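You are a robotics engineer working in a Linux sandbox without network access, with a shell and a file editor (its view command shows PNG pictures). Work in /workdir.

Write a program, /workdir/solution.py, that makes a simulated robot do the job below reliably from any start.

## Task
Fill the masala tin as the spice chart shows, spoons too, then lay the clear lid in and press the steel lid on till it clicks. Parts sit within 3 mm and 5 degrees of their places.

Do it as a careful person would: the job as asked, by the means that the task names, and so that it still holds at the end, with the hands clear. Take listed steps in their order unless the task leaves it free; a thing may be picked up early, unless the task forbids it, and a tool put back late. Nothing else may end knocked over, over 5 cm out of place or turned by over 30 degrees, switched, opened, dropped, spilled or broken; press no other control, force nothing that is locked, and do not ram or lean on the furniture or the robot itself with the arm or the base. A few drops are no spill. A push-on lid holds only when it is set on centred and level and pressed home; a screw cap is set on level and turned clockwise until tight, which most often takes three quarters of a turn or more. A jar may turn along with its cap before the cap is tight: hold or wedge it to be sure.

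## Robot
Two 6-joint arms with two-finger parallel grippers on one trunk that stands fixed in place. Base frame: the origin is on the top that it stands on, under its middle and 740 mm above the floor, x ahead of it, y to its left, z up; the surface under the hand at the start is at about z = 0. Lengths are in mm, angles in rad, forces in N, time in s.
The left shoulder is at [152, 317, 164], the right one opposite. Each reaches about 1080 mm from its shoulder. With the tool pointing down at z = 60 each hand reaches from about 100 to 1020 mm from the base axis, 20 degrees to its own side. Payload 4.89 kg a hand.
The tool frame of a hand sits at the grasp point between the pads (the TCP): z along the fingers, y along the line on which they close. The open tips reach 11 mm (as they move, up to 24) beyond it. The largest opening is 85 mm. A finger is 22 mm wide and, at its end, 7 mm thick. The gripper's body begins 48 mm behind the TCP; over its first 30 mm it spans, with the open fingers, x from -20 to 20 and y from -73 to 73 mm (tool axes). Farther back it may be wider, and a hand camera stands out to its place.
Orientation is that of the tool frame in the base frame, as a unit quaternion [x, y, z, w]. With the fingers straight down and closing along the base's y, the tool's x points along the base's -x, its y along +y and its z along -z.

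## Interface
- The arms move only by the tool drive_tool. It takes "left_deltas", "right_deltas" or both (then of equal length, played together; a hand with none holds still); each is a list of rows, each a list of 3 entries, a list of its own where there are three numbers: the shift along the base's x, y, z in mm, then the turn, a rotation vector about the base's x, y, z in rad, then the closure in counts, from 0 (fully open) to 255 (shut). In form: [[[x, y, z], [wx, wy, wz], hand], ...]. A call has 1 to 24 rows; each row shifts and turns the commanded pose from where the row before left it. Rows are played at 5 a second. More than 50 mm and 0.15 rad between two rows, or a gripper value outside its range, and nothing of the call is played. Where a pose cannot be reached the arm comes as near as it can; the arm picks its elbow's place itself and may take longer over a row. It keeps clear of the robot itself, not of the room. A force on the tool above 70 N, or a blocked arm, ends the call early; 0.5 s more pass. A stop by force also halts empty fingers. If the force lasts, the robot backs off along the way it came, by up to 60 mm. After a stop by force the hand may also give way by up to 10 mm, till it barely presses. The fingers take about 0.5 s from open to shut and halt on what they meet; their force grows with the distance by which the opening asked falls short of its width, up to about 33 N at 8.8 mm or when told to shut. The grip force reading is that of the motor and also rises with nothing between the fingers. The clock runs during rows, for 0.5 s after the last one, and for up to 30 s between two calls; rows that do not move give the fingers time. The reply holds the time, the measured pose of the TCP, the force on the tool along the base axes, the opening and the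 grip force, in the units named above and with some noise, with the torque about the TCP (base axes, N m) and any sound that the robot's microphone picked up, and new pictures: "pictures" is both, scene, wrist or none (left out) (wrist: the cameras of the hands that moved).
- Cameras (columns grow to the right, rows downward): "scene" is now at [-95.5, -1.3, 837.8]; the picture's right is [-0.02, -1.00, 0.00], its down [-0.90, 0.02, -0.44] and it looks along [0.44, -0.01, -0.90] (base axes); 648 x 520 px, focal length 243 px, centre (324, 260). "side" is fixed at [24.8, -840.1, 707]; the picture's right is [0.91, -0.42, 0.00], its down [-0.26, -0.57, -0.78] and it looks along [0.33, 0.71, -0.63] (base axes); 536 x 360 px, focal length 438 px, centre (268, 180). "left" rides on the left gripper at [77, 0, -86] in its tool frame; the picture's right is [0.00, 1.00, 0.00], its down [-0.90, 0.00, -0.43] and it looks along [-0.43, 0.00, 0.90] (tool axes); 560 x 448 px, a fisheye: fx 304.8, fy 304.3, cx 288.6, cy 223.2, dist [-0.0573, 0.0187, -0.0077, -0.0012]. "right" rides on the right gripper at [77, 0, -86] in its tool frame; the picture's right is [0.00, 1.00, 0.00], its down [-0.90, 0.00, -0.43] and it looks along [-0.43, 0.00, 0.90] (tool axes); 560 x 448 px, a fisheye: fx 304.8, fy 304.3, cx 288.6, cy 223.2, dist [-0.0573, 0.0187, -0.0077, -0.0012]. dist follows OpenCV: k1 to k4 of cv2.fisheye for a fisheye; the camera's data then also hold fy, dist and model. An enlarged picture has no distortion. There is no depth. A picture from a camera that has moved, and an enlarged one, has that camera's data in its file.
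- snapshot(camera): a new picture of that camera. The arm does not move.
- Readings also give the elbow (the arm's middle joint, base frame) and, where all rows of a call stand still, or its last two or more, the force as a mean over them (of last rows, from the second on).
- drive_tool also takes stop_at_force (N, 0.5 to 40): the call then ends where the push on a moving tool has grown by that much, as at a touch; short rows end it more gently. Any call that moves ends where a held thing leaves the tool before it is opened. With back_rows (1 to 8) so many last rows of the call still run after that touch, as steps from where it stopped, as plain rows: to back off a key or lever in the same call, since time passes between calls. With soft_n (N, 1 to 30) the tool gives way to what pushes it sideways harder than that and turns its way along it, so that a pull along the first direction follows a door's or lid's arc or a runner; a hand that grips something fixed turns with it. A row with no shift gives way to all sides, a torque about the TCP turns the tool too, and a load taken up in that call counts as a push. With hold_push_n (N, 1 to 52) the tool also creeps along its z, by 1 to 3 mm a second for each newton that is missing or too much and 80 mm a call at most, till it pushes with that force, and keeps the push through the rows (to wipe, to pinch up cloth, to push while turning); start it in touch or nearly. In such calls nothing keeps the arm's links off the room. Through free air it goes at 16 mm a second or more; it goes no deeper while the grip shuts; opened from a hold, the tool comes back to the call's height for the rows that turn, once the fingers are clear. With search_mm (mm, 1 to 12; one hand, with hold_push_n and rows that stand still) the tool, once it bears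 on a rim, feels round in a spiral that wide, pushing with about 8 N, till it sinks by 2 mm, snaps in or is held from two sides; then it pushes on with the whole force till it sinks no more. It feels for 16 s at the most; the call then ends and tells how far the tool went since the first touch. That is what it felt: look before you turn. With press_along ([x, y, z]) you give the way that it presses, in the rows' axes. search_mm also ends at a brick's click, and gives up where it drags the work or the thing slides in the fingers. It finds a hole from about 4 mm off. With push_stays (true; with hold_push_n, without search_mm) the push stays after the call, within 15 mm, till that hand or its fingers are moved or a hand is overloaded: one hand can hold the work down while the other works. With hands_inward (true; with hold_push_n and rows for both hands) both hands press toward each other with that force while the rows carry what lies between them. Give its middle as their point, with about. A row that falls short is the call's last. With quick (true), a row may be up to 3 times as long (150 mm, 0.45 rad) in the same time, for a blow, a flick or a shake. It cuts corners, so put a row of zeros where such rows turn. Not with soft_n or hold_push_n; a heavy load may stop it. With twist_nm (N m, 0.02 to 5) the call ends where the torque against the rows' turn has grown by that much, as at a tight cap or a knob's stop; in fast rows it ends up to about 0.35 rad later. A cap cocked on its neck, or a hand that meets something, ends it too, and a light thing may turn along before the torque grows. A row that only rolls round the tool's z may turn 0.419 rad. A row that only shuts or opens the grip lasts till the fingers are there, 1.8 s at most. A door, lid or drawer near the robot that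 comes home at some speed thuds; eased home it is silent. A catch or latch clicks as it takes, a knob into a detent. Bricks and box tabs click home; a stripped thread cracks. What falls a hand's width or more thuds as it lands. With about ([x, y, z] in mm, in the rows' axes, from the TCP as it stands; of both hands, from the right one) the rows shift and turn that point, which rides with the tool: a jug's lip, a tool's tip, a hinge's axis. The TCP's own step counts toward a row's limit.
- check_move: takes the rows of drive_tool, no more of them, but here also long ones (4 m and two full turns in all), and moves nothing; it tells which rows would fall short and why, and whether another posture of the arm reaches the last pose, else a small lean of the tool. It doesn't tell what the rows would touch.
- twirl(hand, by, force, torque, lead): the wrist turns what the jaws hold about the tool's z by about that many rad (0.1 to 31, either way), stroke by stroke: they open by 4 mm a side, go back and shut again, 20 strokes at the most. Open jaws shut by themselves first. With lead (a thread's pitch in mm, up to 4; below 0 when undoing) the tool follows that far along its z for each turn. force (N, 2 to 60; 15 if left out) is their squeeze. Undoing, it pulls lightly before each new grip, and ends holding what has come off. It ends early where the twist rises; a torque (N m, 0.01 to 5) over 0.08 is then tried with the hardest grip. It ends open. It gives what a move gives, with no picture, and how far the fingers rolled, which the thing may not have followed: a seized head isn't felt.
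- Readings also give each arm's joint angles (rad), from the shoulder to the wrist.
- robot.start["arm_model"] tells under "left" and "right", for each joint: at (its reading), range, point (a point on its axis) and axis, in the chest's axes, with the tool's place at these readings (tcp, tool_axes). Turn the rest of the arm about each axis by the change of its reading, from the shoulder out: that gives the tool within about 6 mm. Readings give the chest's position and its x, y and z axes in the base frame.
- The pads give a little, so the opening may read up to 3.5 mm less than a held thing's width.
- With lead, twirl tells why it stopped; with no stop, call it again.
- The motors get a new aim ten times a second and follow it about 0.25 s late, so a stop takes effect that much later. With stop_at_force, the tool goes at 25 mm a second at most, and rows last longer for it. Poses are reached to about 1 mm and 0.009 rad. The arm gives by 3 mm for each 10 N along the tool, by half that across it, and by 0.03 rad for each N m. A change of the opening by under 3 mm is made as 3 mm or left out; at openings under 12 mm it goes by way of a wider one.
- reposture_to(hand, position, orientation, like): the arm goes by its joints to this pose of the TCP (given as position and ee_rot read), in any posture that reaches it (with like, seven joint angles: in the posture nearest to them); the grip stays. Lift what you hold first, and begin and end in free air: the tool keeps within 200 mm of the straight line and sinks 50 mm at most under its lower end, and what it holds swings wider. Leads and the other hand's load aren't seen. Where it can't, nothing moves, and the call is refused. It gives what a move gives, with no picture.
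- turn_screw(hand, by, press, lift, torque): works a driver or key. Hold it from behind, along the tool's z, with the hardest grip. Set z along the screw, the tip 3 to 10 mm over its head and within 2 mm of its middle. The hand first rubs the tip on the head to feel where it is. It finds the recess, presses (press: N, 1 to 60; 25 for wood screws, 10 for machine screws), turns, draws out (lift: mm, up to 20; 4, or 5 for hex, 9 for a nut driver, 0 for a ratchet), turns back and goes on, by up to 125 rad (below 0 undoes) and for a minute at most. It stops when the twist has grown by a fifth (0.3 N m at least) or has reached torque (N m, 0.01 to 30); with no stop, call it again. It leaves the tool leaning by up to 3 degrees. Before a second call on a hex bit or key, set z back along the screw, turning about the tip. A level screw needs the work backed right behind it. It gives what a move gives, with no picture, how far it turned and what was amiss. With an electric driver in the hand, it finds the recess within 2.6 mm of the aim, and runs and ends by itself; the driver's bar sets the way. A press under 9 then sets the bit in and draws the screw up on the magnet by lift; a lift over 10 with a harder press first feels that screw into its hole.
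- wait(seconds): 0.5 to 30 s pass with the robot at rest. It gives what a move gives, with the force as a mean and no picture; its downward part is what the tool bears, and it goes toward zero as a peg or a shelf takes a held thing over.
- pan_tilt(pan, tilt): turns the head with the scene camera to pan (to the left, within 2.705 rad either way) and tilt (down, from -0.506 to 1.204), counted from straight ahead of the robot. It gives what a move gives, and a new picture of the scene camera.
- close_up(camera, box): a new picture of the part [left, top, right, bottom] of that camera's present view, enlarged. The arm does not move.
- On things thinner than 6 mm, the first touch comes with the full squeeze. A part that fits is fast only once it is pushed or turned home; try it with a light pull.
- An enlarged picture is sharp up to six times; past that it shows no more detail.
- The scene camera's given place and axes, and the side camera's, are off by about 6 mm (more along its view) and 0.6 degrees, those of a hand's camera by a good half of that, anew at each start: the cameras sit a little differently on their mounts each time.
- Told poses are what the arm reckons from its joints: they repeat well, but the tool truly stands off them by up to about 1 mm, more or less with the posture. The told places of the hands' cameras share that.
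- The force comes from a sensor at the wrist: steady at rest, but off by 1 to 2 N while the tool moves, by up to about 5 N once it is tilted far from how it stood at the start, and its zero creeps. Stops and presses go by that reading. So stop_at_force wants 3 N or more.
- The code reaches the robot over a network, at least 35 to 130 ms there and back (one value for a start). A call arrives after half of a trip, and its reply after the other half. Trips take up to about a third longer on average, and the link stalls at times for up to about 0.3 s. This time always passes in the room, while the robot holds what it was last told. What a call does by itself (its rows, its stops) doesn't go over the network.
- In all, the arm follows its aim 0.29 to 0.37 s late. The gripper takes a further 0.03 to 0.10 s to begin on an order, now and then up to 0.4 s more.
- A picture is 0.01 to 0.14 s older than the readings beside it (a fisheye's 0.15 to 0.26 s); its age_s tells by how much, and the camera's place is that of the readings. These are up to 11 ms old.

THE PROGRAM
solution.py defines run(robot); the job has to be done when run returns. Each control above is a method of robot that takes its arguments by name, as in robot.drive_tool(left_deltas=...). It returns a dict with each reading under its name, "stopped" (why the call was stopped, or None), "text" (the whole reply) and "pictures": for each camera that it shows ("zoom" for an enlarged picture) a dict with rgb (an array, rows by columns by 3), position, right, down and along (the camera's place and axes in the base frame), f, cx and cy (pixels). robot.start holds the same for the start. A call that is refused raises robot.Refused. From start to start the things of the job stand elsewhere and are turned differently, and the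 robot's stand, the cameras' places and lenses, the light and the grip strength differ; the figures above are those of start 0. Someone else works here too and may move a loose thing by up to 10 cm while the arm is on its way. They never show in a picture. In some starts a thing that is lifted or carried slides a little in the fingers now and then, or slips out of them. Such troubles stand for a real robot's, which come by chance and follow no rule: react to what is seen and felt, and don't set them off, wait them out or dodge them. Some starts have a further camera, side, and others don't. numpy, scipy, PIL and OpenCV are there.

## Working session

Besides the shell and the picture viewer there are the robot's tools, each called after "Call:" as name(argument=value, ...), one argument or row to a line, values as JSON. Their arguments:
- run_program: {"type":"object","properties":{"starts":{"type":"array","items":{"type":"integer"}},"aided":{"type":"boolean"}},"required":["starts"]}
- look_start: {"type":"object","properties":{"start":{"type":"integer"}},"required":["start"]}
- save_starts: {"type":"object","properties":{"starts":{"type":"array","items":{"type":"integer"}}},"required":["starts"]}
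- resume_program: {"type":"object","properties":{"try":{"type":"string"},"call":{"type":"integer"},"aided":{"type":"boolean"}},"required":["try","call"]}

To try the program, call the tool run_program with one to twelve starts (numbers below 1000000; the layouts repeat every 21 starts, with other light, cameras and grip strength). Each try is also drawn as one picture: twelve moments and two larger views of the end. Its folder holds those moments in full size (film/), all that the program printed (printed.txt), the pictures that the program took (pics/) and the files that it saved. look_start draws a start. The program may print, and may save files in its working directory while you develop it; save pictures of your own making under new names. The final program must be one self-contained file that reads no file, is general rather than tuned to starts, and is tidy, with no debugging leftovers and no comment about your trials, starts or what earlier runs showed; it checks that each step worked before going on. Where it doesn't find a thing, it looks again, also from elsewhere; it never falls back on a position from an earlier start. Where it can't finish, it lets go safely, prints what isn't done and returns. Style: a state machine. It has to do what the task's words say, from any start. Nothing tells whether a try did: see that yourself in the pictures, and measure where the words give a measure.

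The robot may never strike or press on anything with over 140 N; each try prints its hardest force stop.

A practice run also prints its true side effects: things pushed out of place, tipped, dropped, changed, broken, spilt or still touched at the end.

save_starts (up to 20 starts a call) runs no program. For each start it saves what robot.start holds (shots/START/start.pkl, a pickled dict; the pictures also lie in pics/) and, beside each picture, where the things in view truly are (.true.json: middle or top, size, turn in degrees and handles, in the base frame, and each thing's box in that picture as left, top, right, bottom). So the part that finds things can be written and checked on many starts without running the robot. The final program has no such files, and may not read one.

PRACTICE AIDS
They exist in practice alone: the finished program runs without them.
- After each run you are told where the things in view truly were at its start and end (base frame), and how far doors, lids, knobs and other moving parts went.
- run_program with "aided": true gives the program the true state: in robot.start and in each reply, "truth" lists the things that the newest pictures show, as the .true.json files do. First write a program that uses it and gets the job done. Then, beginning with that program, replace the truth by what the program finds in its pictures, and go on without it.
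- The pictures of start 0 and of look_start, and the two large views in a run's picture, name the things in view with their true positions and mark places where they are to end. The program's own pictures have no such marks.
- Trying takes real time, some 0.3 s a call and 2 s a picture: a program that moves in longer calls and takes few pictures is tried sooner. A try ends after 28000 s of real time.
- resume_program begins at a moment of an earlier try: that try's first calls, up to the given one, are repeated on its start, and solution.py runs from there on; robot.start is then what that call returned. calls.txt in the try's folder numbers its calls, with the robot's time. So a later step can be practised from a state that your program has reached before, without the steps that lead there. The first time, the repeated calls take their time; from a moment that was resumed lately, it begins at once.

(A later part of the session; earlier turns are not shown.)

Call:
run_program(
  starts=[102,103,104,106,107,108,109,110,111,112,113,114],
  aided=true,
)

```text
start 102: the program ran to its end; ended at 574 s after 392 calls; force stops 0; side effects: none; picture: runs/070_start102/film.png
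truly, at the start (base frame, mm): masala tin middle [320.0, 129.0, 33.0], turned -102.0 degrees; salt cup middle [119.0, 56.0, 20.0], turned -131.0 degrees; turmeric cup middle [485.0, 141.0, 20.0], turned 137.0 degrees; mustard cup middle [530.0, 294.0, 20.0], turned -14.0 degrees; coriander cup middle [246.0, 327.0, 20.0], turned -48.0 degrees; chilli cup middle [114.0, 157.0, 20.0], turned -118.0 degrees; cardamom cup middle [332.0, -67.0, 20.0], turned -103.0 degrees; cumin cup middle [439.0, -79.0, 20.0], turned -2.0 degrees; spice spoon middle [467.0, 353.0, 5.0], turned -140.0 degrees; spice spoon middle [527.0, 524.0, 5.0], turned -60.0 degrees; clear inner lid middle [270.0, 516.0, 9.0], turned 39.0 degrees; masala tin lid middle [234.0, -251.0, 18.0], turned -104.0 degrees; masala tin leaflet middle [691.0, 324.0, 133.0], turned -101.0 degrees; spice chart middle [601.0, -183.0, 133.0], turned -111.0 degrees
truly, at the end (base frame, mm): masala tin middle [322.0, 129.0, 33.0], turned -101.0 degrees; salt cup middle [322.0, 129.0, 24.0], turned -54.0 degrees; turmeric cup middle [262.0, 140.0, 24.0], turned 129.0 degrees; mustard cup middle [282.0, 83.0, 24.0], turned 27.0 degrees; coriander cup middle [341.0, 72.0, 24.0], turned -91.0 degrees; chilli cup middle [382.0, 117.0, 24.0], turned -66.0 degrees; cardamom cup middle [361.0, 175.0, 24.0], turned 102.0 degrees; cumin cup middle [302.0, 187.0, 24.0], turned 67.0 degrees; spice spoon middle [382.0, 117.0, 33.0], turned -100.0 degrees; spice spoon middle [261.0, 141.0, 33.0], turned -100.0 degrees; clear inner lid middle [321.0, 128.0, 53.0], turned -40.0 degrees; masala tin lid middle [322.0, 129.0, 72.0], turned -62.0 degrees
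JUDGE salt 0.0 ring [0.8 0.8 0.5 0.8 0.9 0.7] yaw -10.9 spoons [(0.8, 1, 33.0), (1.7, 1, 33.0)] lids [(1.4, 53.0), (0.0, 72.0)] tilts []
closed True troubles [] tries

start 103: the program ran to its end; ended at 618 s after 403 calls; force stops 0; side effects: none; picture: runs/070_start103/film.png
truly, at the start (base frame, mm): masala tin middle [321.0, 114.0, 33.0], turned 81.0 degrees; salt cup middle [60.0, 106.0, 20.0], turned -51.0 degrees; turmeric cup middle [439.0, -214.0, 20.0], turned -80.0 degrees; mustard cup middle [479.0, 426.0, 20.0], turned 157.0 degrees; coriander cup middle [180.0, 285.0, 20.0], turned -20.0 degrees; chilli cup middle [355.0, 357.0, 20.0], turned 0.0 degrees; cardamom cup middle [455.0, -87.0, 20.0], turned 128.0 degrees; cumin cup middle [481.0, 31.0, 20.0], turned 84.0 degrees; spice spoon middle [365.0, 567.0, 5.0], turned 40.0 degrees; spice spoon middle [494.0, 138.0, 5.0], turned 72.0 degrees; clear inner lid middle [224.0, 536.0, 9.0], turned 168.0 degrees; masala tin lid middle [171.0, -190.0, 18.0], turned 98.0 degrees; spice chart middle [619.0, -116.0, 133.0], turned -96.0 degrees; masala tin leaflet middle [688.0, 329.0, 133.0], turned -95.0 degrees
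truly, at the end (base frame, mm): masala tin middle [323.0, 114.0, 33.0], turned 80.0 degrees; salt cup middle [323.0, 114.0, 24.0], turned 0.0 degrees; turmeric cup middle [263.0, 122.0, 24.0], turned 66.0 degrees; mustard cup middle [286.0, 66.0, 24.0], turned 177.0 degrees; coriander cup middle [346.0, 58.0, 24.0], turned -35.0 degrees; chilli cup middle [384.0, 105.0, 24.0], turned -7.0 degrees; cardamom cup middle [362.0, 162.0, 24.0], turned 135.0 degrees; cumin cup middle [301.0, 171.0, 24.0], turned 32.0 degrees; spice spoon middle [263.0, 124.0, 33.0], turned -98.0 degrees; spice spoon middle [384.0, 106.0, 33.0], turned -98.0 degrees; clear inner lid middle [323.0, 114.0, 53.0], turned 83.0 degrees; masala tin lid middle [323.0, 114.0, 72.0], turned 115.0 degrees
JUDGE salt 0.0 ring [1.2 0.6 0.6 0.7 0.9 1.6] yaw -8.2 spoons [(1.4, 0, 33.0), (1.3, 0, 33.0)] lids [(0.0, 53.0), (0.0, 72.0)] tilts []
closed True troubles [] tries salt cup:ap4pu1

start 104: the program ran to its end; ended at 564 s after 398 calls; force stops 0; side effects: none; picture: runs/070_start104/film.png
truly, at the start (base frame, mm): masala tin middle [331.0, -90.0, 33.0], turned -91.0 degrees; salt cup middle [366.0, -262.0, 20.0], turned 112.0 degrees; turmeric cup middle [70.0, -145.0, 20.0], turned 89.0 degrees; mustard cup middle [331.0, 95.0, 20.0], turned 145.0 degrees; coriander cup middle [499.0, -70.0, 20.0], turned -162.0 degrees; chilli cup middle [151.0, -98.0, 20.0], turned -5.0 degrees; cardamom cup middle [489.0, 66.0, 20.0], turned -85.0 degrees; cumin cup middle [488.0, -168.0, 20.0], turned 74.0 degrees; spice spoon middle [415.0, 54.0, 5.0], turned 71.0 degrees; spice spoon middle [488.0, 363.0, 5.0], turned 65.0 degrees; clear inner lid middle [151.0, 177.0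, 9.0], turned 51.0 degrees; masala tin lid middle [297.0, -448.0, 18.0], turned -85.0 degrees; spice chart middle [651.0, -230.0, 133.0], turned -95.0 degrees; masala tin leaflet middle [675.0, 146.0, 133.0], turned -95.0 degrees
truly, at the end (base frame, mm): masala tin middle [276.0, -35.0, 33.0], turned -91.0 degrees; salt cup middle [276.0, -35.0, 24.0], turned 153.0 degrees; turmeric cup middle [216.0, -30.0, 24.0], turned 10.0 degrees; mustard cup middle [242.0, -85.0, 24.0], turned 126.0 degrees; coriander cup middle [302.0, -90.0, 24.0], turned 123.0 degrees; chilli cup middle [337.0, -40.0, 24.0], turned -44.0 degrees; cardamom cup middle [311.0, 14.0, 24.0], turned -25.0 degrees; cumin cup middle [250.0, 20.0, 24.0], turned 158.0 degrees; spice spoon middle [336.0, -39.0, 33.0], turned -95.0 degrees; spice spoon middle [216.0, -29.0, 33.0], turned -95.0 degrees; clear inner lid middle [276.0, -35.0, 53.0], turned 40.0 degrees; masala tin lid middle [276.0, -35.0, 72.0], turned -10.0 degrees
JUDGE salt 0.0 ring [0.7 0.3 0.6 0.3 0.3 0.9] yaw -4.8 spoons [(1.1, 0, 33.0), (1.0, 0, 33.0)] lids [(0.0, 53.0), (0.0, 72.0)] tilts []
closed True troubles ['the tin did not stay in its place for the calibration'] tries chilli cup:ap1pu1nu1

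start 106: the program ran to its end; ended at 681 s after 445 calls; force stops 0; side effects: none; picture: runs/070_start106/film.png
truly, at the start (base frame, mm): masala tin middle [276.0, 186.0, 33.0], turned -96.0 degrees; salt cup middle [292.0, -178.0, 20.0], turned 54.0 degrees; turmeric cup middle [109.0, 22.0, 20.0], turned -161.0 degrees; mustard cup middle [420.0, 549.0, 20.0], turned 149.0 degrees; coriander cup middle [445.0, 171.0, 20.0], turned 36.0 degrees; chilli cup middle [214.0, 345.0, 20.0], turned -109.0 degrees; cardamom cup middle [222.0, 0.0, 20.0], turned 123.0 degrees; cumin cup middle [362.0, -2.0, 20.0], turned 158.0 degrees; spice spoon middle [480.0, 448.0, 5.0], turned -5.0 degrees; spice spoon middle [382.0, 412.0, 5.0], turned 160.0 degrees; clear inner lid middle [245.0, 589.0, 9.0], turned 83.0 degrees; masala tin lid middle [91.0, -210.0, 18.0], turned 163.0 degrees; masala tin leaflet middle [653.0, 424.0, 133.0], turned -93.0 degrees; spice chart middle [583.0, -79.0, 133.0], turned -91.0 degrees
truly, at the end (base frame, mm): masala tin middle [277.0, 186.0, 33.0], turned -96.0 degrees; salt cup middle [277.0, 186.0, 24.0], turned 142.0 degrees; turmeric cup middle [217.0, 192.0, 24.0], turned -161.0 degrees; mustard cup middle [242.0, 137.0, 24.0], turned 150.0 degrees; coriander cup middle [302.0, 131.0, 24.0], turned -1.0 degrees; chilli cup middle [337.0, 181.0, 24.0], turned -163.0 degrees; cardamom cup middle [312.0, 236.0, 24.0], turned -152.0 degrees; cumin cup middle [250.0, 241.0, 24.0], turned -63.0 degrees; spice spoon middle [217.0, 193.0, 33.0], turned -95.0 degrees; spice spoon middle [336.0, 181.0, 33.0], turned -95.0 degrees; clear inner lid middle [276.0, 186.0, 53.0], turned -15.0 degrees; masala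 tin lid middle [277.0, 186.0, 72.0], turned -124.0 degrees; masala tin leaflet middle [653.0, 424.0, 133.0], turned -93.0 degrees
JUDGE salt 0.0 ring [0.4 0.5 0.6 0.7 1.5 0.5] yaw -5.1 spoons [(1.7, 0, 33.0), (1.3, 0, 33.0)] lids [(1.0, 53.0), (0.0, 72.0)] tilts []
closed True troubles [] tries mustard cup:ap2pu2 turmeric spoon:ap1pu1nu1

start 107: the program ran to its end; ended at 761 s after 477 calls; force stops 0; side effects: none; picture: runs/070_start107/film.png
truly, at the start (base frame, mm): masala tin middle [293.0, 140.0, 33.0], turned -101.0 degrees; salt cup middle [298.0, -62.0, 20.0], turned -100.0 degrees; turmeric cup middle [429.0, -82.0, 20.0], turned 62.0 degrees; mustard cup middle [465.0, 570.0, 20.0], turned -35.0 degrees; coriander cup middle [109.0, 280.0, 20.0], turned -41.0 degrees; chilli cup middle [553.0, 457.0, 20.0], turned 115.0 degrees; cardamom cup middle [428.0, 36.0, 20.0], turned -141.0 degrees; cumin cup middle [192.0, -31.0, 20.0], turned -10.0 degrees; spice spoon middle [477.0, 200.0, 5.0], turned 28.0 degrees; spice spoon middle [352.0, 588.0, 5.0], turned 171.0 degrees; clear inner lid middle [329.0, 421.0, 9.0], turned -109.0 degrees; masala tin lid middle [176.0, -214.0, 18.0], turned 147.0 degrees; spice chart middle [570.0, -189.0, 133.0], turned -99.0 degrees; masala tin leaflet middle [695.0, 326.0, 133.0], turned -104.0 degrees
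truly, at the end (base frame, mm): masala tin middle [294.0, 141.0, 33.0], turned -102.0 degrees; salt cup middle [293.0, 141.0, 24.0], turned -86.0 degrees; turmeric cup middle [233.0, 154.0, 24.0], turned -173.0 degrees; mustard cup middle [251.0, 96.0, 24.0], turned -40.0 degrees; coriander cup middle [311.0, 83.0, 24.0], turned -48.0 degrees; chilli cup middle [352.0, 127.0, 24.0], turned 94.0 degrees; cardamom cup middle [334.0, 186.0, 24.0], turned 129.0 degrees; cumin cup middle [276.0, 199.0, 24.0], turned 150.0 degrees; spice spoon middle [353.0, 128.0, 33.0], turned -103.0 degrees; spice spoon middle [234.0, 153.0, 33.0], turned -103.0 degrees; clear inner lid middle [294.0, 140.0, 53.0], turned -169.0 degrees; masala tin lid middle [294.0, 141.0, 72.0], turned 173.0 degrees
JUDGE salt 1.0 ring [1.1 0.8 1.9 2.1 0.3 1.4] yaw -12.9 spoons [(0.5, 0, 33.0), (1.8, 0, 33.0)] lids [(1.0, 53.0), (0.0, 72.0)] tilts []
closed True troubles ['stopped in row 15 (left hand): the held thing left the tool; the comma'] tries chilli cup:ap1pu1nu1 cumin cup:ap3pu2 chilli spoon:ap1pu1nu1

start 108: the program ran to its end; ended at 875 s after 576 calls; force stops 0; side effects: none; picture: runs/070_start108/film.png
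truly, at the start (base frame, mm): masala tin middle [331.0, 136.0, 33.0], turned 171.0 degrees; salt cup middle [368.0, -52.0, 20.0], turned -60.0 degrees; turmeric cup middle [136.0, 87.0, 20.0], turned 75.0 degrees; mustard cup middle [513.0, 319.0, 20.0], turned 83.0 degrees; coriander cup middle [180.0, 245.0, 20.0], turned 160.0 degrees; chilli cup middle [298.0, 338.0, 20.0], turned -19.0 degrees; cardamom cup middle [251.0, -29.0, 20.0], turned -134.0 degrees; cumin cup middle [114.0, 3.0, 20.0], turned -112.0 degrees; spice spoon middle [528.0, 449.0, 5.0], turned 25.0 degrees; spice spoon middle [440.0, 314.0, 5.0], turned -160.0 degrees; clear inner lid middle [330.0, 583.0, 9.0], turned 9.0 degrees; masala tin lid middle [141.0, -189.0, 18.0], turned 172.0 degrees; spice chart middle [592.0, -114.0, 133.0], turned -110.0 degrees; masala tin leaflet middle [683.0, 342.0, 133.0], turned -103.0 degrees
truly, at the end (base frame, mm): masala tin middle [331.0, 136.0, 33.0], turned 172.0 degrees; salt cup middle [331.0, 137.0, 24.0], turned -45.0 degrees; turmeric cup middle [272.0, 149.0, 24.0], turned 122.0 degrees; mustard cup middle [291.0, 91.0, 24.0], turned 125.0 degrees; coriander cup middle [350.0, 79.0, 24.0], turned 149.0 degrees; chilli cup middle [390.0, 124.0, 24.0], turned -14.0 degrees; cardamom cup middle [370.0, 182.0, 24.0], turned 58.0 degrees; cumin cup middle [312.0, 194.0, 24.0], turned -65.0 degrees; spice spoon middle [271.0, 150.0, 33.0], turned -102.0 degrees; spice spoon middle [389.0, 125.0, 33.0], turned -102.0 degrees; clear inner lid middle [331.0, 136.0, 53.0], turned -74.0 degrees; masala tin lid middle [331.0, 136.0, 72.0], turned -176.0 degrees
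JUDGE salt 1.0 ring [0.3 0.4 0.3 0.9 0.6 1.3] yaw -11.5 spoons [(2.0, 0, 33.0), (1.7, 0, 33.0)] lids [(0.0, 53.0), (0.0, 72.0)] tilts []
closed True troubles ['stopped in row 5 (left hand): the held thing left the tool; the comman', 'stopped in row 6 (left hand): the held thing left the tool; the comman', 'stopped in row 6 (left hand): the held thing left the tool; the comman', 'stopped in row 19 (left hand): the held thing left the tool; the comma'] tries mustard cup:ap5pu2 chilli cup:ap8pu4 chilli spoon:ap3pu2

start 109: the program ran to its end; ended at 626 s after 440 calls; force stops 0; side effects: none; picture: runs/070_start109/film.png
truly, at the start (base frame, mm): masala tin middle [301.0, -101.0, 33.0], turned -97.0 degrees; salt cup middle [460.0, -239.0, 20.0], turned -72.0 degrees; turmeric cup middle [75.0, -132.0, 20.0], turned -169.0 degrees; mustard cup middle [524.0, 183.0, 20.0], turned -78.0 degrees; coriander cup middle [280.0, 106.0, 20.0], turned 109.0 degrees; chilli cup middle [131.0, 18.0, 20.0], turned -52.0 degrees; cardamom cup middle [84.0, -262.0, 20.0], turned -175.0 degrees; cumin cup middle [463.0, -86.0, 20.0], turned 122.0 degrees; spice spoon middle [375.0, 125.0, 5.0], turned 14.0 degrees; spice spoon middle [470.0, 321.0, 5.0], turned 68.0 degrees; clear inner lid middle [313.0, 323.0, 9.0], turned -93.0 degrees; masala tin lid middle [272.0, -481.0, 18.0], turned -31.0 degrees; spice chart middle [628.0, -311.0, 133.0], turned -95.0 degrees; masala tin leaflet middle [675.0, 82.0, 133.0], turned -99.0 degrees
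truly, at the end (base frame, mm): masala tin middle [302.0, -101.0, 33.0], turned -96.0 degrees; salt cup middle [302.0, -100.0, 24.0], turned -4.0 degrees; turmeric cup middle [241.0, -96.0, 24.0], turned 111.0 degrees; mustard cup middle [267.0, -149.0, 24.0], turned 178.0 degrees; coriander cup middle [327.0, -155.0, 24.0], turned 94.0 degrees; chilli cup middle [362.0, -106.0, 24.0], turned -93.0 degrees; cardamom cup middle [337.0, -51.0, 24.0], turned -141.0 degrees; cumin cup middle [275.0, -45.0, 24.0], turned -160.0 degrees; spice spoon middle [362.0, -105.0, 33.0], turned -95.0 degrees; spice spoon middle [241.0, -94.0, 33.0], turned -95.0 degrees; clear inner lid middle [302.0, -101.0, 53.0], turned -154.0 degrees; masala tin lid middle [302.0, -101.0, 72.0], turned 40.0 degrees; spice chart middle [628.0, -311.0, 133.0], turned -95.0 degrees
JUDGE salt 1.0 ring [0.4 1.  1.6 0.8 1.8 0.5] yaw -5.0 spoons [(1.3, 0, 33.0), (1.9, 0, 33.0)] lids [(0.0, 53.0), (0.0, 72.0)] tilts []
closed True troubles ['stopped in row 5 (right hand): the held thing left the tool; the comma'] tries salt cup:ap4pu2 cardamom cup:ap2pu1nu1

start 110: the program ran to its end; ended at 607 s after 397 calls; force stops 0; side effects: none; picture: runs/070_start110/film.png
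truly, at the start (base frame, mm): masala tin middle [290.0, -43.0, 33.0], turned -86.0 degrees; salt cup middle [157.0, -217.0, 20.0], turned -146.0 degrees; turmeric cup middle [483.0, -339.0, 20.0], turned 112.0 degrees; mustard cup middle [95.0, -77.0, 20.0], turned 0.0 degrees; coriander cup middle [278.0, 169.0, 20.0], turned 123.0 degrees; chilli cup middle [481.0, 276.0, 20.0], turned -88.0 degrees; cardamom cup middle [373.0, -224.0, 20.0], turned -79.0 degrees; cumin cup middle [486.0, -172.0, 20.0], turned 144.0 degrees; spice spoon middle [442.0, -40.0, 5.0], turned 99.0 degrees; spice spoon middle [450.0, 213.0, 5.0], turned -5.0 degrees; clear inner lid middle [290.0, 345.0, 9.0], turned 65.0 degrees; masala tin lid middle [296.0, -487.0, 18.0], turned -7.0 degrees; masala tin leaflet middle [640.0, 213.0, 133.0], turned -89.0 degrees; spice chart middle [650.0, -177.0, 133.0], turned -91.0 degrees
truly, at the end (base frame, mm): masala tin middle [291.0, -43.0, 33.0], turned -86.0 degrees; salt cup middle [292.0, -43.0, 24.0], turned -142.0 degrees; turmeric cup middle [230.0, -43.0, 24.0], turned -77.0 degrees; mustard cup middle [261.0, -96.0, 24.0], turned -52.0 degrees; coriander cup middle [322.0, -95.0, 24.0], turned 103.0 degrees; chilli cup middle [352.0, -43.0, 24.0], turned -74.0 degrees; cardamom cup middle [321.0, 10.0, 24.0], turned -54.0 degrees; cumin cup middle [261.0, 9.0, 24.0], turned -126.0 degrees; spice spoon middle [351.0, -41.0, 33.0], turned -89.0 degrees; spice spoon middle [231.0, -42.0, 33.0], turned -90.0 degrees; clear inner lid middle [291.0, -42.0, 53.0], turned -47.0 degrees; masala tin lid middle [291.0, -43.0, 72.0], turned 81.0 degrees
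JUDGE salt 1.0 ring [0.6 0.5 0.5 0.6 0.6 0.5] yaw 0.3 spoons [(1.8, 1, 33.0), (1.4, 0, 33.0)] lids [(1.0, 53.0), (0.0, 72.0)] tilts []
closed True troubles [] tries salt cup:ap3pu1 chilli spoon:ap1pu1nu1 turmeric spoon:ap1pu1nu1

start 111: the program ran to its end; ended at 623 s after 415 calls; force stops 0; side effects: none; picture: runs/070_start111/film.png
truly, at the start (base frame, mm): masala tin middle [331.0, -83.0, 33.0], turned -83.0 degrees; salt cup middle [544.0, -323.0, 20.0], turned 146.0 degrees; turmeric cup middle [173.0, -221.0, 20.0], turned -150.0 degrees; mustard cup middle [513.0, 76.0, 20.0], turned -97.0 degrees; coriander cup middle [499.0, -58.0, 20.0], turned -69.0 degrees; chilli cup middle [283.0, 96.0, 20.0], turned -71.0 degrees; cardamom cup middle [395.0, -272.0, 20.0], turned 29.0 degrees; cumin cup middle [510.0, -177.0, 20.0], turned -173.0 degrees; spice spoon middle [390.0, 257.0, 5.0], turned -92.0 degrees; spice spoon middle [380.0, 67.0, 5.0], turned -85.0 degrees; clear inner lid middle [255.0, 258.0, 9.0], turned -88.0 degrees; masala tin lid middle [370.0, -473.0, 18.0], turned 20.0 degrees; masala tin leaflet middle [650.0, 196.0, 133.0], turned -82.0 degrees; spice chart middle [721.0, -186.0, 133.0], turned -81.0 degrees
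truly, at the end (base frame, mm): masala tin middle [331.0, -83.0, 33.0], turned -86.0 degrees; salt cup middle [332.0, -82.0, 24.0], turned 179.0 degrees; turmeric cup middle [271.0, -89.0, 24.0], turned 168.0 degrees; mustard cup middle [306.0, -139.0, 24.0], turned -89.0 degrees; coriander cup middle [368.0, -133.0, 24.0], turned -138.0 degrees; chilli cup middle [393.0, -78.0, 24.0], turned -14.0 degrees; cardamom cup middle [357.0, -28.0, 24.0], turned 68.0 degrees; cumin cup middle [296.0, -33.0, 24.0], turned 104.0 degrees; spice spoon middle [272.0, -88.0, 33.0], turned -84.0 degrees; spice spoon middle [393.0, -77.0, 33.0], turned -85.0 degrees; clear inner lid middle [331.0, -83.0, 53.0], turned -132.0 degrees; masala tin lid middle [331.0, -83.0, 72.0], turned 92.0 degrees
JUDGE salt 1.4 ring [1.9 2.1 1.  0.4 0.7 0.8] yaw 5.4 spoons [(1.4, 1, 33.0), (1.8, 0, 33.0)] lids [(0.0, 53.0), (0.0, 72.0)] tilts []
closed True troubles ['stopped in row 14 (left hand): the held thing left the tool; the comma'] tries mustard cup:ap3pu2

start 112: the program ran to its end; ended at 672 s after 484 calls; force stops 0; side effects: none; picture: runs/070_start112/film.png
truly, at the start (base frame, mm): masala tin middle [299.0, 49.0, 33.0], turned -95.0 degrees; salt cup middle [401.0, -116.0, 20.0], turned 27.0 degrees; turmeric cup middle [130.0, -31.0, 20.0], turned -118.0 degrees; mustard cup middle [441.0, 328.0, 20.0], turned 73.0 degrees; coriander cup middle [345.0, 292.0, 20.0], turned 177.0 degrees; chilli cup middle [490.0, 4.0, 20.0], turned -156.0 degrees; cardamom cup middle [203.0, 281.0, 20.0], turned -121.0 degrees; cumin cup middle [442.0, -280.0, 20.0], turned 46.0 degrees; spice spoon middle [446.0, 88.0, 5.0], turned -114.0 degrees; spice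 spoon middle [428.0, 429.0, 5.0], turned -91.0 degrees; clear inner lid middle [261.0, 479.0, 9.0], turned -119.0 degrees; masala tin lid middle [193.0, -239.0, 18.0], turned 21.0 degrees; spice chart middle [639.0, -151.0, 133.0], turned -95.0 degrees; masala tin leaflet middle [660.0, 272.0, 133.0], turned -96.0 degrees
truly, at the end (base frame, mm): masala tin middle [300.0, 49.0, 33.0], turned -95.0 degrees; salt cup middle [301.0, 49.0, 24.0], turned 51.0 degrees; turmeric cup middle [239.0, 53.0, 24.0], turned -88.0 degrees; mustard cup middle [267.0, -2.0, 24.0], turned 94.0 degrees; coriander cup middle [328.0, -5.0, 24.0], turned 139.0 degrees; chilli cup middle [361.0, 45.0, 24.0], turned -113.0 degrees; cardamom cup middle [334.0, 100.0, 24.0], turned 44.0 degrees; cumin cup middle [273.0, 104.0, 24.0], turned -32.0 degrees; spice spoon middle [361.0, 45.0, 33.0], turned -93.0 degrees; spice spoon middle [240.0, 53.0, 33.0], turned -94.0 degrees; clear inner lid middle [300.0, 49.0, 53.0], turned 161.0 degrees; masala tin lid middle [300.0, 49.0, 72.0], turned 33.0 degrees
JUDGE salt 1.0 ring [0.7 0.9 0.6 0.7 0.9 0.8] yaw -3.4 spoons [(0.7, 0, 33.0), (0.5, -1, 33.0)] lids [(0.0, 53.0), (0.0, 72.0)] tilts []
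closed True troubles ['stopped in row 8 (left hand): the held thing left the tool; the comman'] tries salt cup:ap2pu1nu1 mustard cup:ap3pu2 turmeric spoon:ap1pu1nu1

start 113: the program ran to its end; ended at 773 s after 499 calls; force stops 0; side effects: none; picture: runs/070_start113/film.png
truly, at the start (base frame, mm): masala tin middle [266.0, 82.0, 33.0], turned -105.0 degrees; salt cup middle [385.0, -144.0, 20.0], turned 12.0 degrees; turmeric cup middle [103.0, 158.0, 20.0], turned -51.0 degrees; mustard cup middle [404.0, 278.0, 20.0], turned -102.0 degrees; coriander cup middle [442.0, 159.0, 20.0], turned 14.0 degrees; chilli cup middle [131.0, 291.0, 20.0], turned -55.0 degrees; cardamom cup middle [442.0, 38.0, 20.0], turned -109.0 degrees; cumin cup middle [293.0, -82.0, 20.0], turned 179.0 degrees; spice spoon middle [433.0, -35.0, 5.0], turned -47.0 degrees; spice spoon middle [510.0, 403.0, 5.0], turned -122.0 degrees; clear inner lid middle [362.0, 490.0, 9.0], turned -61.0 degrees; masala tin lid middle [46.0, -204.0, 18.0], turned -10.0 degrees; spice chart middle [567.0, -133.0, 133.0], turned -102.0 degrees; masala tin leaflet middle [678.0, 250.0, 133.0], turned -106.0 degrees
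truly, at the end (base frame, mm): masala tin middle [269.0, 82.0, 33.0], turned -105.0 degrees; salt cup middle [269.0, 82.0, 24.0], turned 44.0 degrees; turmeric cup middle [210.0, 95.0, 24.0], turned -29.0 degrees; mustard cup middle [228.0, 38.0, 24.0], turned 44.0 degrees; coriander cup middle [286.0, 24.0, 24.0], turned -27.0 degrees; chilli cup middle [329.0, 68.0, 24.0], turned -8.0 degrees; cardamom cup middle [311.0, 126.0, 24.0], turned 161.0 degrees; cumin cup middle [251.0, 139.0, 24.0], turned -142.0 degrees; spice spoon middle [329.0, 68.0, 33.0], turned -102.0 degrees; spice spoon middle [210.0, 96.0, 33.0], turned -103.0 degrees; clear inner lid middle [269.0, 81.0, 54.0], turned -139.0 degrees; masala tin lid middle [269.0, 82.0, 72.0], turned 6.0 degrees
JUDGE salt 0.0 ring [1.1 0.6 0.4 0.7 1.  0.7] yaw -13.1 spoons [(1.1, 1, 33.0), (0.3, 0, 33.0)] lids [(1.0, 54.0), (0.0, 72.0)] tilts []
closed True troubles ['stopped in row 17 (left hand): the held thing left the tool; the comma'] tries mustard cup:ap4pu2 turmeric cup:ap1pu1nu1 chilli cup:ap2pu1nu1 turmeric spoon:ap1pu1nu1

start 114: the program ran to its end; ended at 618 s after 427 calls; force stops 0; side effects: none; picture: runs/070_start114/film.png
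truly, at the start (base frame, mm): masala tin middle [276.0, 108.0, 33.0], turned -92.0 degrees; salt cup middle [432.0, -108.0, 20.0], turned 103.0 degrees; turmeric cup middle [101.0, 4.0, 20.0], turned 42.0 degrees; mustard cup middle [346.0, 258.0, 20.0], turned -136.0 degrees; coriander cup middle [432.0, 86.0, 20.0], turned -45.0 degrees; chilli cup middle [150.0, 269.0, 20.0], turned -124.0 degrees; cardamom cup middle [255.0, -62.0, 20.0], turned -117.0 degrees; cumin cup middle [420.0, -10.0, 20.0], turned 112.0 degrees; spice spoon middle [427.0, 210.0, 5.0], turned 100.0 degrees; spice spoon middle [434.0, 426.0, 5.0], turned -16.0 degrees; clear inner lid middle [254.0, 419.0, 9.0], turned 93.0 degrees; masala tin lid middle [154.0, -241.0, 18.0], turned 94.0 degrees; spice chart middle [596.0, -30.0, 133.0], turned -97.0 degrees; masala tin leaflet middle [642.0, 368.0, 133.0], turned -89.0 degrees
truly, at the end (base frame, mm): masala tin middle [277.0, 108.0, 33.0], turned -92.0 degrees; salt cup middle [277.0, 108.0, 24.0], turned 124.0 degrees; turmeric cup middle [216.0, 107.0, 24.0], turned 19.0 degrees; mustard cup middle [246.0, 55.0, 24.0], turned -103.0 degrees; coriander cup middle [308.0, 55.0, 24.0], turned -52.0 degrees; chilli cup middle [338.0, 107.0, 24.0], turned 157.0 degrees; cardamom cup middle [306.0, 160.0, 24.0], turned 89.0 degrees; cumin cup middle [247.0, 161.0, 24.0], turned 74.0 degrees; spice spoon middle [339.0, 108.0, 33.0], turned -89.0 degrees; spice spoon middle [216.0, 108.0, 33.0], turned -91.0 degrees; clear inner lid middle [278.0, 107.0, 53.0], turned 33.0 degrees; masala tin lid middle [277.0, 108.0, 72.0], turned 113.0 degrees; masala tin leaflet middle [642.0, 368.0, 133.0], turned -89.0 degrees
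JUDGE salt 0.0 ring [1.2 0.9 1.  1.1 0.7 1.3] yaw 0.1 spoons [(1.5, 1, 33.0), (0.5, -1, 33.0)] lids [(1.4, 53.0), (0.0, 72.0)] tilts []
closed True troubles [] tries turmeric spoon:ap1pu1nu1
```

```bash
cd /workdir; for r in runs/070_*; do echo "== $r"; grep -h "STOP" $r/log.txt | cut -c1-130 | awk '{print}' | grep -v "press F" ; grep -h "STOP" $r/log.txt | grep "press F" | awk '{printf "%s ", $6}'; echo; grep -B6 "put steel lid" $r/log.txt | grep "lower"; grep -i "thud" $r/log.txt | cut -c1-200; done
```

```text
== runs/070_start102
28 32 37 39 46 
   lower short 1.4 above [0.4 0. ] xy err [-0.4  0.1] F [-0.8 -0.2 -2. ]
== runs/070_start103
29 34 
   lower short 2.2 above [-0.3 -0.3] xy err [-1.  -0.3] F [-1.2 -0.2 -0.4]
   lower short 0.9 above [-0.9 -0.4] xy err [-0.9 -0.5] F [-0.5  0.7  1.1]
== runs/070_start104
27 30 
   lower short 1.7 above [ 0.1 -0.2] xy err [0.  0.1] F [0.8 0.  1.7]
== runs/070_start106
27 
   lower short 1.3 above [ 0.4 -0.4] xy err [ 0.5 -0.1] F [ 0.3 -1.7  0.8]
== runs/070_start107
   STOP call 247 put F 1 stopped in row 15 (left hand): the held thing left the tool; the commanded pose is now the measured one {

   lower short 3.5 above [ 0.  -0.1] xy err [-0.3  0.1] F [-0.2 -0.2 -0.8]
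   lower short 2.6 above [-1.1 -0.1] xy err [-1.  -0.1] F [ 1.1 -0.7  0.8]
== runs/070_start108
   STOP call 140 put F 1 stopped in row 5 (left hand): the held thing left the tool; the commanded pose is now the measured one {}
   STOP call 251 put F 1 stopped in row 6 (left hand): the held thing left the tool; the commanded pose is now the measured one {}
   STOP call 283 put F 1 stopped in row 6 (left hand): the held thing left the tool; the commanded pose is now the measured one {}
   STOP call 315 put F 1 stopped in row 19 (left hand): the held thing left the tool; the commanded pose is now the measured one {
29 32 36 
   lower short 1.5 above [-0.7  0.3] xy err [-0.7 -0.1] F [-0.4 -0.9 -1.6]
== runs/070_start109
   STOP call 84 put F 1 stopped in row 5 (right hand): the held thing left the tool; the commanded pose is now the measured one {}

   lower short 1.3 above [ 0.5 -0.3] xy err [ 0.  -0.3] F [-0.2 -0.2  0.9]
== runs/070_start110
26 33 36 
   lower short 1.6 above [ 0.3 -0.6] xy err [-0.3 -0.8] F [ 0.3 -0.6 -1.2]
== runs/070_start111
   STOP call 104 put F 1 stopped in row 14 (left hand): the held thing left the tool; the commanded pose is now the measured one {
25 
   lower short 4.5 above [0.5 0.3] xy err [-0.3  0.1] F [ 0.1  0.3 -1.6]
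   lower short 2.1 above [-0.6 -0.2] xy err [-0.5 -0.1] F [0.8 1.  0. ]
== runs/070_start112
   STOP call 116 put F 1 stopped in row 8 (left hand): the held thing left the tool; the commanded pose is now the measured one {}
27 32 35 40 
   lower short 1.2 above [ 0.6 -0. ] xy err [-0.2 -0. ] F [-1.  -0.6  1. ]
== runs/070_start113
   STOP call 110 set_aside F 1 stopped in row 17 (left hand): the held thing left the tool; the commanded pose is now the measured
25 30 35 39 
   lower short 1.1 above [-0.2 -0. ] xy err [-0.3  0.1] F [-0.2  0.2  0.4]
== runs/070_start114
29 34 39 43 
   lower short 1.1 above [-0.1 -0.1] xy err [-0.3  0.2] F [-0.4  0.   0.6]
```

```bash
cd /workdir && dev/build.sh final && cat src/1_geometry.py src/2_world.py
```

```text
2298 solution.py
"""Fills a masala tin as its spice chart shows, lays the clear lid in and presses the steel lid on.

Lengths are in mm, angles in rad. A pose is [x, y, z, yaw, pitch]: the fingers always close along a
level line, and with pitch 0 they point straight down.
"""
import re
from collections import Counter
from contextlib import contextmanager
from copy import copy
from dataclasses import dataclass, field, replace
from enum import Enum, auto
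from functools import cached_property, partial
from itertools import product

import cv2
import numpy as np
from scipy import ndimage
from scipy.optimize import least_squares, linear_sum_assignment
from scipy.signal import fftconvolve
from scipy.spatial.transform import Rotation


class Trouble(Exception):
    """A step did not work."""


# ---------------------------------------------------------------------------------- geometry

UP = np.array([0.0, 0.0, 1.0])


def heading(angle):
    """The level unit vector at this angle from the base's x."""
    return np.stack([np.cos(angle), np.sin(angle), np.zeros_like(angle)], -1)


def bearing(vector):
    return np.arctan2(vector[..., 1], vector[..., 0])


def wrap(angle):
    return (angle + np.pi) % (2 * np.pi) - np.pi


def around(count):
    return np.arange(count) * 2 * np.pi / count


def length(vector):
    return np.sqrt(np.einsum("...i,...i", vector, vector))


def apart(a, b):
    """The level distance between two points."""
    return np.hypot(a[..., 0] - b[..., 0], a[..., 1] - b[..., 1])


def to_segment(points, start, end):
    along = end - start
    share = np.clip(((points - start) * along).sum(-1) / (along * along).sum(-1), 0, 1)
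    return length(points - start - share[..., None] * along)


def turned(vector, angle):
    """The vector turned about the vertical."""
    return vector[0] * heading(angle) + vector[1] * heading(angle + np.pi / 2) + vector[2] * UP


def tool_axes(poses):
    """The tool's x, y and z as the columns of a matrix."""
    ahead, pitch = heading(poses[..., 3]), poses[..., 4, None]
    x = np.sin(pitch) * UP - np.cos(pitch) * ahead
    z = -np.cos(pitch) * UP - np.sin(pitch) * ahead
    return np.stack([x, np.cross(z, x), z], -1)


def shifted(poses, shift):
    moved = np.array(poses, float)
    moved[..., :3] += shift
    return moved


def backed_off(poses, distance):
    return shifted(poses, -np.asarray(distance)[..., None] * tool_axes(poses)[..., 2])


def steps_along(path, step, turn):
    """Poses along a chain of poses, without its first, at most a step and a turn apart."""
    poses = []
    for a, b in zip(path, path[1:]):
        count = int(max(length(b[:3] - a[:3]) / step, length(b[3:] - a[3:]) / turn)) + 1
        poses.append(np.linspace(a, b, count + 1)[1:])
    return np.concatenate(poses)


# ---------------------------------------------------------------------------------- the robot's body

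SIDES = {"left": 1, "right": -1}
SHOULDERS = {hand: np.array([60.0, 420 * side, 164]) for hand, side in SIDES.items()}
WIDE_OPEN = 85.0
FINGER_HALF_WIDTH = 11.0
FINGER_OUTLINE = (  # height over the tip, distance from the pad's face, half width
    [(height, out, FINGER_HALF_WIDTH) for height in (0, 12, 24, 37) for out in (0, 7)]
    + [(height, 13.4, 7) for height in (7, 17, 28, 39)] + [(44, 22, 12), (51, 32, 14)])
UPPER_ARM, FOREARM, WRIST_OFFSET, WRIST_LINK, WRIST_TO_TCP = 425, 392, 134, 100, 242
MAST = [(np.array(a, float), np.array(b, float), radius) for a, b, radius in (
    ([-10, 0, 0], [-165, 0, 620], 32), ([0, 0, -20], [0, 0, 15], 60), ([-100, 0, 95], [55, 0, 95], 22))]


def from_feet(points):
    """The level distance to the feet of the mast and of the arms."""
    return np.min([apart(points, UP) - 55] + [apart(points, shoulder) - 70 for shoulder in SHOULDERS.values()], 0)


def tip_reach(opening):
    """How far the fingertips stand beyond the TCP."""
    return np.interp(opening, [0, 20, 40, 58, 70, WIDE_OPEN], [24, 24, 22.5, 19.4, 16.2, 11])


def finger_points(opening):
    """Points on the fingers' surfaces, in the tool frame."""
    return np.array([[x * half_width, side * (opening / 2 + out), tip_reach(opening) - height]
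                     for x, side, (height, out, half_width) in product((-1, 0, 1), (-1, 1), FINGER_OUTLINE)])


def hand_spheres(opening):
    """Spheres round the gripper's links, body and camera: rows of centre (tool frame) and radius."""
    links = [[0, side * y, z, 18] for side in (-1, 1) for y, z in (
        (19 + opening / 2, -38), (35 + 0.3 * opening, -55), (50 + opening / 10, -75))]
    return np.array(links + [[0, 0, -z, 40] for z in (88, 112, 136, 160)] + [[72, 0, -95, 26]], float)


def sight_line(distance):
    """Points from a hand's camera most of the way to a point so far beyond the TCP, in the tool frame."""
    return np.linspace([77, 0, -60], [0, 0, distance], 12)[:-3]


class Skeleton:
    """One arm's links for a batch of poses, with the elbow up."""

    def __init__(self, hand, poses):
        poses = np.atleast_2d(poses)
        self.tcp, self.axes = poses[:, :3], tool_axes(poses)
        side, pointing = SIDES[hand], self.axes[..., 2]
        shoulder = np.tile(SHOULDERS[hand], (len(poses), 1))
        wrist = self.tcp - WRIST_TO_TCP * pointing
        radius, towards = apart(wrist, shoulder), bearing(wrist - shoulder)
        self.pan = towards + side * np.arcsin(np.minimum(1, WRIST_OFFSET / radius))
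        ahead, leftward = heading(self.pan), heading(self.pan + np.pi / 2)
        offset = -side * leftward
        link = np.cross(pointing, leftward)
        link /= length(link)[:, None]
        bend = wrist - WRIST_LINK * link
        out, rise = ((bend - shoulder) * ahead).sum(1), bend[:, 2] - shoulder[:, 2]
        span = np.hypot(out, rise)
        cosine = (UPPER_ARM ** 2 + span ** 2 - FOREARM ** 2) / (2 * UPPER_ARM * span)
        lift = (np.arctan2(rise, out) + np.arccos(np.clip(cosine, -1, 1)))[:, None]
        elbow = shoulder + UPPER_ARM * (np.cos(lift) * ahead + np.sin(lift) * UP)
        spare_turn = np.pi - np.abs(self.pan - poses[:, 3])
        self.in_reach = ((radius > WRIST_OFFSET + 30) & (span < UPPER_ARM + FOREARM - 25)
                         & (np.abs(towards) < 2.4) & (spare_turn * np.cos(poses[:, 4]) > 0.15))
        self.links = {
            "base": (shoulder - 200 * UP, shoulder + 20 * UP, 65),
            "housing": (shoulder + 38 * offset, shoulder + 158 * offset, 62),
            "upper arm": (shoulder + 138 * offset, elbow + 138 * offset, 58),
            "elbow": (elbow + 158 * offset, elbow, 62),
            "forearm": (elbow, bend - 127 * offset, 48),
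            "wrist 1": (bend - 147 * offset, bend - 7 * offset, 42),
            "wrist 2": (bend - 15 * link, bend + 110 * link, 42),
            "wrist 3": (wrist - 20 * pointing, wrist + 70 * pointing, 42)}

    def from_tool(self, points):
        return self.tcp[:, None] + points @ self.axes.transpose(0, 2, 1)

    def spheres(self, *names):
        """Centres and radii of spheres strung along these links."""
        centres = [np.linspace(*self.links[name][:2], 5, axis=1) for name in names]
        return np.concatenate(centres, 1), np.repeat([self.links[name][2] for name in names], 5)

    def capsules(self, opening):
        """The whole arm at its first pose, as rows of start, end and radius."""
        y, tip = opening / 2 + 4, tip_reach(opening) - 3
        parts = [([0, 0, -88], [0, 0, -170], 42), ([30, 0, -110], [72, 0, -95], 26)]
        for side in (-1, 1):
            parts += [([x, side * y, tip], [x, side * y, tip - 34], 5) for x in (-7.5, 0, 7.5)]
            parts += [([0, side * (y + 6), tip - 9], [0, side * (y + 7), -30], 10),
                      ([0, side * (y + 14), -38], [0, side * 50, -80], 22),
                      ([0, side * (y + 6), -40], [0, 0, -75], 22)]
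        hand = [(*self.from_tool(np.array([a, b], float))[0], radius) for a, b, radius in parts]
        return [(a[0], b[0], radius) for a, b, radius in self.links.values()] + hand


def twist(hand, poses):
    """How far the wrist is turned from the middle of its range."""
    return Skeleton(hand, poses).pan - poses[..., 3]


# ---------------------------------------------------------------------------------- the things

@dataclass(frozen=True)
class Kind:
    """A round part: its solid as rings (inner radius, outer radius, top) and its rim (radius, height).

    waist is the height of its middle or, for a lid, of its knob's middle.
    """
    name: str
    rings: tuple
    rim: tuple
    waist: float

    @property
    def middle(self):
        return self.waist * UP

    @property
    def radius(self):
        return max(ring[1] for ring in self.rings)

    @property
    def height(self):
        return max(ring[2] for ring in self.rings)

    def middle_height(self, tilt):
        """How high its middle is over what it rests on, when it is tilted."""
        return self.waist * np.abs(np.cos(tilt)) + self.radius * np.sin(tilt)


TIN_FLOOR, SPICE_TOP, RING_RADIUS = 4.0, 24.0, 60.5
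BOWL_OFFSET, HANDLE_HALF_WIDTH = 11.0, 4.0
TIN = Kind("tin", ((92, 95, 66), (0, 95, TIN_FLOOR)), (94.3, 66), 33)
CUP = Kind("cup", ((25.5, 29, 40), (0, 29, SPICE_TOP)), (28.6, 40), 20)
TIPPED_CUP_RINGS = ((0, 35, 55),)
SPOON = Kind("spoon", ((0, 21, 10),), (10, 10), 5)
CLEAR_LID = Kind("clear lid", ((0, 90.5, 3), (0, 9, 18)), (91, 4), 11)
STEEL_LID = Kind("steel lid", ((0, 99, 16), (0, 15, 36)), (94.7, 14.8), 27)
LIDS = (CLEAR_LID, STEEL_LID)
COUNTS = {STEEL_LID: 1, TIN: 1, CLEAR_LID: 1, CUP: 7, SPOON: 2}
SEATS = {(TIN, CUP): TIN_FLOOR, (CUP, SPOON): SPICE_TOP,  # how high a part sits in another
         (TIN, CLEAR_LID): TIN_FLOOR + CUP.height, (TIN, STEEL_LID): 54.0}


def play(host, kind):
    """How far off the middle of a host a part can be and still count as in it."""
    return max(host.radius - kind.radius, 0) + 12


@dataclass(eq=False)
class Thing:
    """A part, the middle of its underside and, for a spoon, where its handle points."""
    kind: Kind
    place: np.ndarray
    yaw: float = 0.0
    spice: str = ""
    colours: list = field(default_factory=list)  # of its spice against the table, one for each sighting
    misses: int = 0  # how many views in a row have not borne it out
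    fallen: bool = False  # it is not known yet which way up it has landed
    flipped: bool = False
    tilt: float = 0.0  # toward its yaw, if it lies askew; its place is then as if it lay level about the same middle

    def __str__(self):
        return f"{self.spice} {self.kind.name}".strip()

    @property
    def upset(self):
        return self.flipped or self.tilt > 0

    @property
    def rim_height(self):
        return 2.0 if self.flipped else self.kind.rim[1]

    def distance(self, points):
        radius, height = apart(points, self.place), points[..., 2] - self.place[2]
        nearest = np.inf
        for inner, outer, top in TIPPED_CUP_RINGS if self.tilt and self.kind is CUP else self.kind.rings:
            beside = np.maximum(inner - radius, radius - outer) if inner else radius - outer
            above = height - top
            outside = np.hypot(np.maximum(beside, 0), np.maximum(above, 0))
            nearest = np.minimum(nearest, outside + np.minimum(np.maximum(beside, above), 0))
        return nearest

    def contour(self):
        """Points along the edge that shows best from above, and their level outward normals."""
        radius, height = self.kind.rim[0], self.rim_height
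        normals = heading(around(int(40 + radius)))
        if self.kind is not SPOON:
            return self.place + radius * normals + height * UP, normals
        bowl = heading(np.linspace(0.7, 2 * np.pi - 0.7, 24))
        sides = [[along, side * HANDLE_HALF_WIDTH, 0, 0, side, 0] for along in range(1, 20, 2) for side in (-1, 1)]
        end = [[SPOON.radius, across, 0, 1, 0, 0] for across in (-2, 0, 2)]
        points, normals = np.hsplit(np.vstack([np.hstack([radius * bowl - [BOWL_OFFSET, 0, 0], bowl]), sides, end]), 2)
        turn = Rotation.from_rotvec(self.yaw * UP)
        return self.place + turn.apply(points) + height * UP, turn.apply(normals)

    def circle(self, radius, height):
        return self.place + radius * heading(around(24)) + height * UP

    def outline(self):
        """Points round the part's widest ring."""
        _, radius, top = self.kind.rings[0]
        ring = self.place + radius * heading(around(int(10 + radius / 4)))
        return np.concatenate([ring, ring + top * UP])


@dataclass(eq=False)
class Board:
    """A sheet on a stand that leans back: the middle of its lower edge, and the way its back points."""
    HEIGHT, DEPTH, LEAN = 268.0, 193.0, 0.49
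    width: float
    foot: np.ndarray
    yaw: float

    def point(self, right, up):
        """The place on the sheet so far to the right of its middle and so far up from its lower edge."""
        slope = np.sin(self.LEAN) * heading(self.yaw) + np.cos(self.LEAN) * UP
        return self.foot + np.multiply.outer(right, heading(self.yaw - np.pi / 2)) + np.multiply.outer(up, slope)

    def corners(self, margin=0.0):
        right, top = self.width / 2 + margin, self.HEIGHT / np.cos(self.LEAN) + margin
        return self.point(np.array([-right, right, right, -right]), np.array([-margin, -margin, top, top]))

    def outline(self):
        """Points all over the sheet and the ground that its stand covers."""
        low_left, low_right, _, top_left = self.corners(3)
        edge = np.linspace(low_left, low_right, 12)
        return np.concatenate([edge + share * way for share in np.linspace(0, 1, 12)
                               for way in (top_left - low_left, self.DEPTH * heading(self.yaw))])

    def distance(self, points):
        deep, right = (points - self.foot) @ heading(self.yaw), (points - self.foot) @ heading(self.yaw - np.pi / 2)
        before = points[..., 2] * np.sin(self.LEAN) - deep * np.cos(self.LEAN)
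        beside = np.abs(right) - self.width / 2
        facing = np.maximum.reduce([before, -deep, deep - self.DEPTH, points[..., 2] - self.HEIGHT])
        return np.hypot(np.maximum(beside, 0), np.maximum(facing, 0)) + np.minimum(np.maximum(beside, facing), 0)


@dataclass(eq=False)
class Table:
    """The table's top: the way it faces, and its near right and far left corners along its own axes."""
    WALL_GAP = 90.0
    yaw: float
    low: np.ndarray
    high: np.ndarray

    def own(self, points):
        return points @ heading(self.yaw + np.array([0, np.pi / 2])).T

    def inset(self, points):
        own = self.own(points)
        return np.minimum(own - self.low, self.high - own).min(-1)

    def reach_under(self, boards):
        """Widens the top to where boards that hide it stand."""
        self.high = np.max([self.high] + [self.own(board.corners()).max(0) for board in boards], 0)

    def distance(self, points):
        """To the walls that stand beyond its far and left edges."""
        return (self.high + self.WALL_GAP - self.own(points)).min(-1)


class World:
    """What the robot knows of its surroundings."""

    def __init__(self):
        self.table, self.boards, self.things, self.arms = None, [], [], []
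        self.mirages = []  # places where a part was thought to lie, but did not

    def all(self, kind):
        return [thing for thing in self.things if thing.kind is kind]

    def loose(self):
        """The things that stand on the table itself."""
        return [thing for thing in self.things if thing.place[2] == 0]

    @contextmanager
    def changed(self, removed, added=()):
        """The world for a while with some things taken out and others put in."""
        things, self.things = self.things, [thing for thing in self.things if thing not in removed] + list(added)
        try:
            yield
        finally:
            self.things = things

    def support(self, kind, place):
        """The height of what a part of this kind stands on at a place."""
        return max([0.0] + [host.place[2] + SEATS[host.kind, kind] for host in self.things
                            if (host.kind, kind) in SEATS and apart(place, host.place) < play(host.kind, kind)])

    def could_hold(self, thing):
        """Whether a part could lie there without cutting through the robot or the wall of another part."""
        if sum(apart(thing.place, place) < 15 for place in self.mirages) > 1:
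            return False
        points = thing.contour()[0]
        walls = [apart(points, other.place) - other.kind.rim[0] for other in self.things
                 if other.kind in (TIN, CUP) and other.place[2] + other.kind.height > thing.place[2] + 14]
        return from_feet(points).min() > -5 and not any(wall.min() < -5 and wall.max() > 3 for wall in walls)

    def room(self, points, skip=()):
        """How far points are from the walls, the boards and the things."""
        gaps = [self.table.distance(points)] + [board.distance(points) - 8 for board in self.boards]
        return np.min(gaps + [thing.distance(points) for thing in self.things if thing not in skip], 0)

    def margins(self, arm, poses, opening, load=None, skip=()):
        """For each pose, the room left to the surroundings and the room left to the robot itself.

        load holds points of a carried thing in the tool frame.
        """
        body = Skeleton(arm.hand, poses)
        count = len(body.tcp)
        solid = finger_points(opening) if load is None else np.concatenate([finger_points(opening), load])
        spheres = hand_spheres(opening)
        solid, hand = body.from_tool(solid), body.from_tool(spheres[:, :3])
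        wrist, wrist_radii = body.spheres("wrist 1", "wrist 2", "wrist 3")
        upper, upper_radii = body.spheres("upper arm", "elbow", "forearm")
        front, front_radii = np.concatenate([hand, wrist], 1), np.r_[spheres[:, 3], wrist_radii]
        whole, whole_radii = np.concatenate([front, upper], 1), np.r_[front_radii, upper_radii]

        room = [self.room(solid, skip), self.room(front, skip) - front_radii,
                self.room(upper, self.things) - upper_radii, front[..., 2] - front_radii + 8]
        own = [np.where(body.in_reach, np.inf, -100.0).reshape(count, 1)]
        for name in ("base", "housing", "upper arm"):
            start, end, radius = body.links[name]
            own.append(to_segment(solid, start[:, None], end[:, None]) - radius - 22)
            own.append(to_segment(front, start[:, None], end[:, None]) - front_radii - radius - 32)
        for start, end, radius in MAST:
            own.append(to_segment(solid, start, end) - radius)
            own.append(to_segment(whole, start, end) - whole_radii - radius)
        for other in self.arms:
            if other is not arm:
                for start, end, radius in other.at_rest[:10]:
                    own.append(to_segment(whole, start, end) - whole_radii - radius - 35)
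                own.append(to_segment(solid, *other.at_rest[0][:2]) - 90)
        return np.concatenate(room, 1).min(1), np.concatenate(own, 1).min(1)
```

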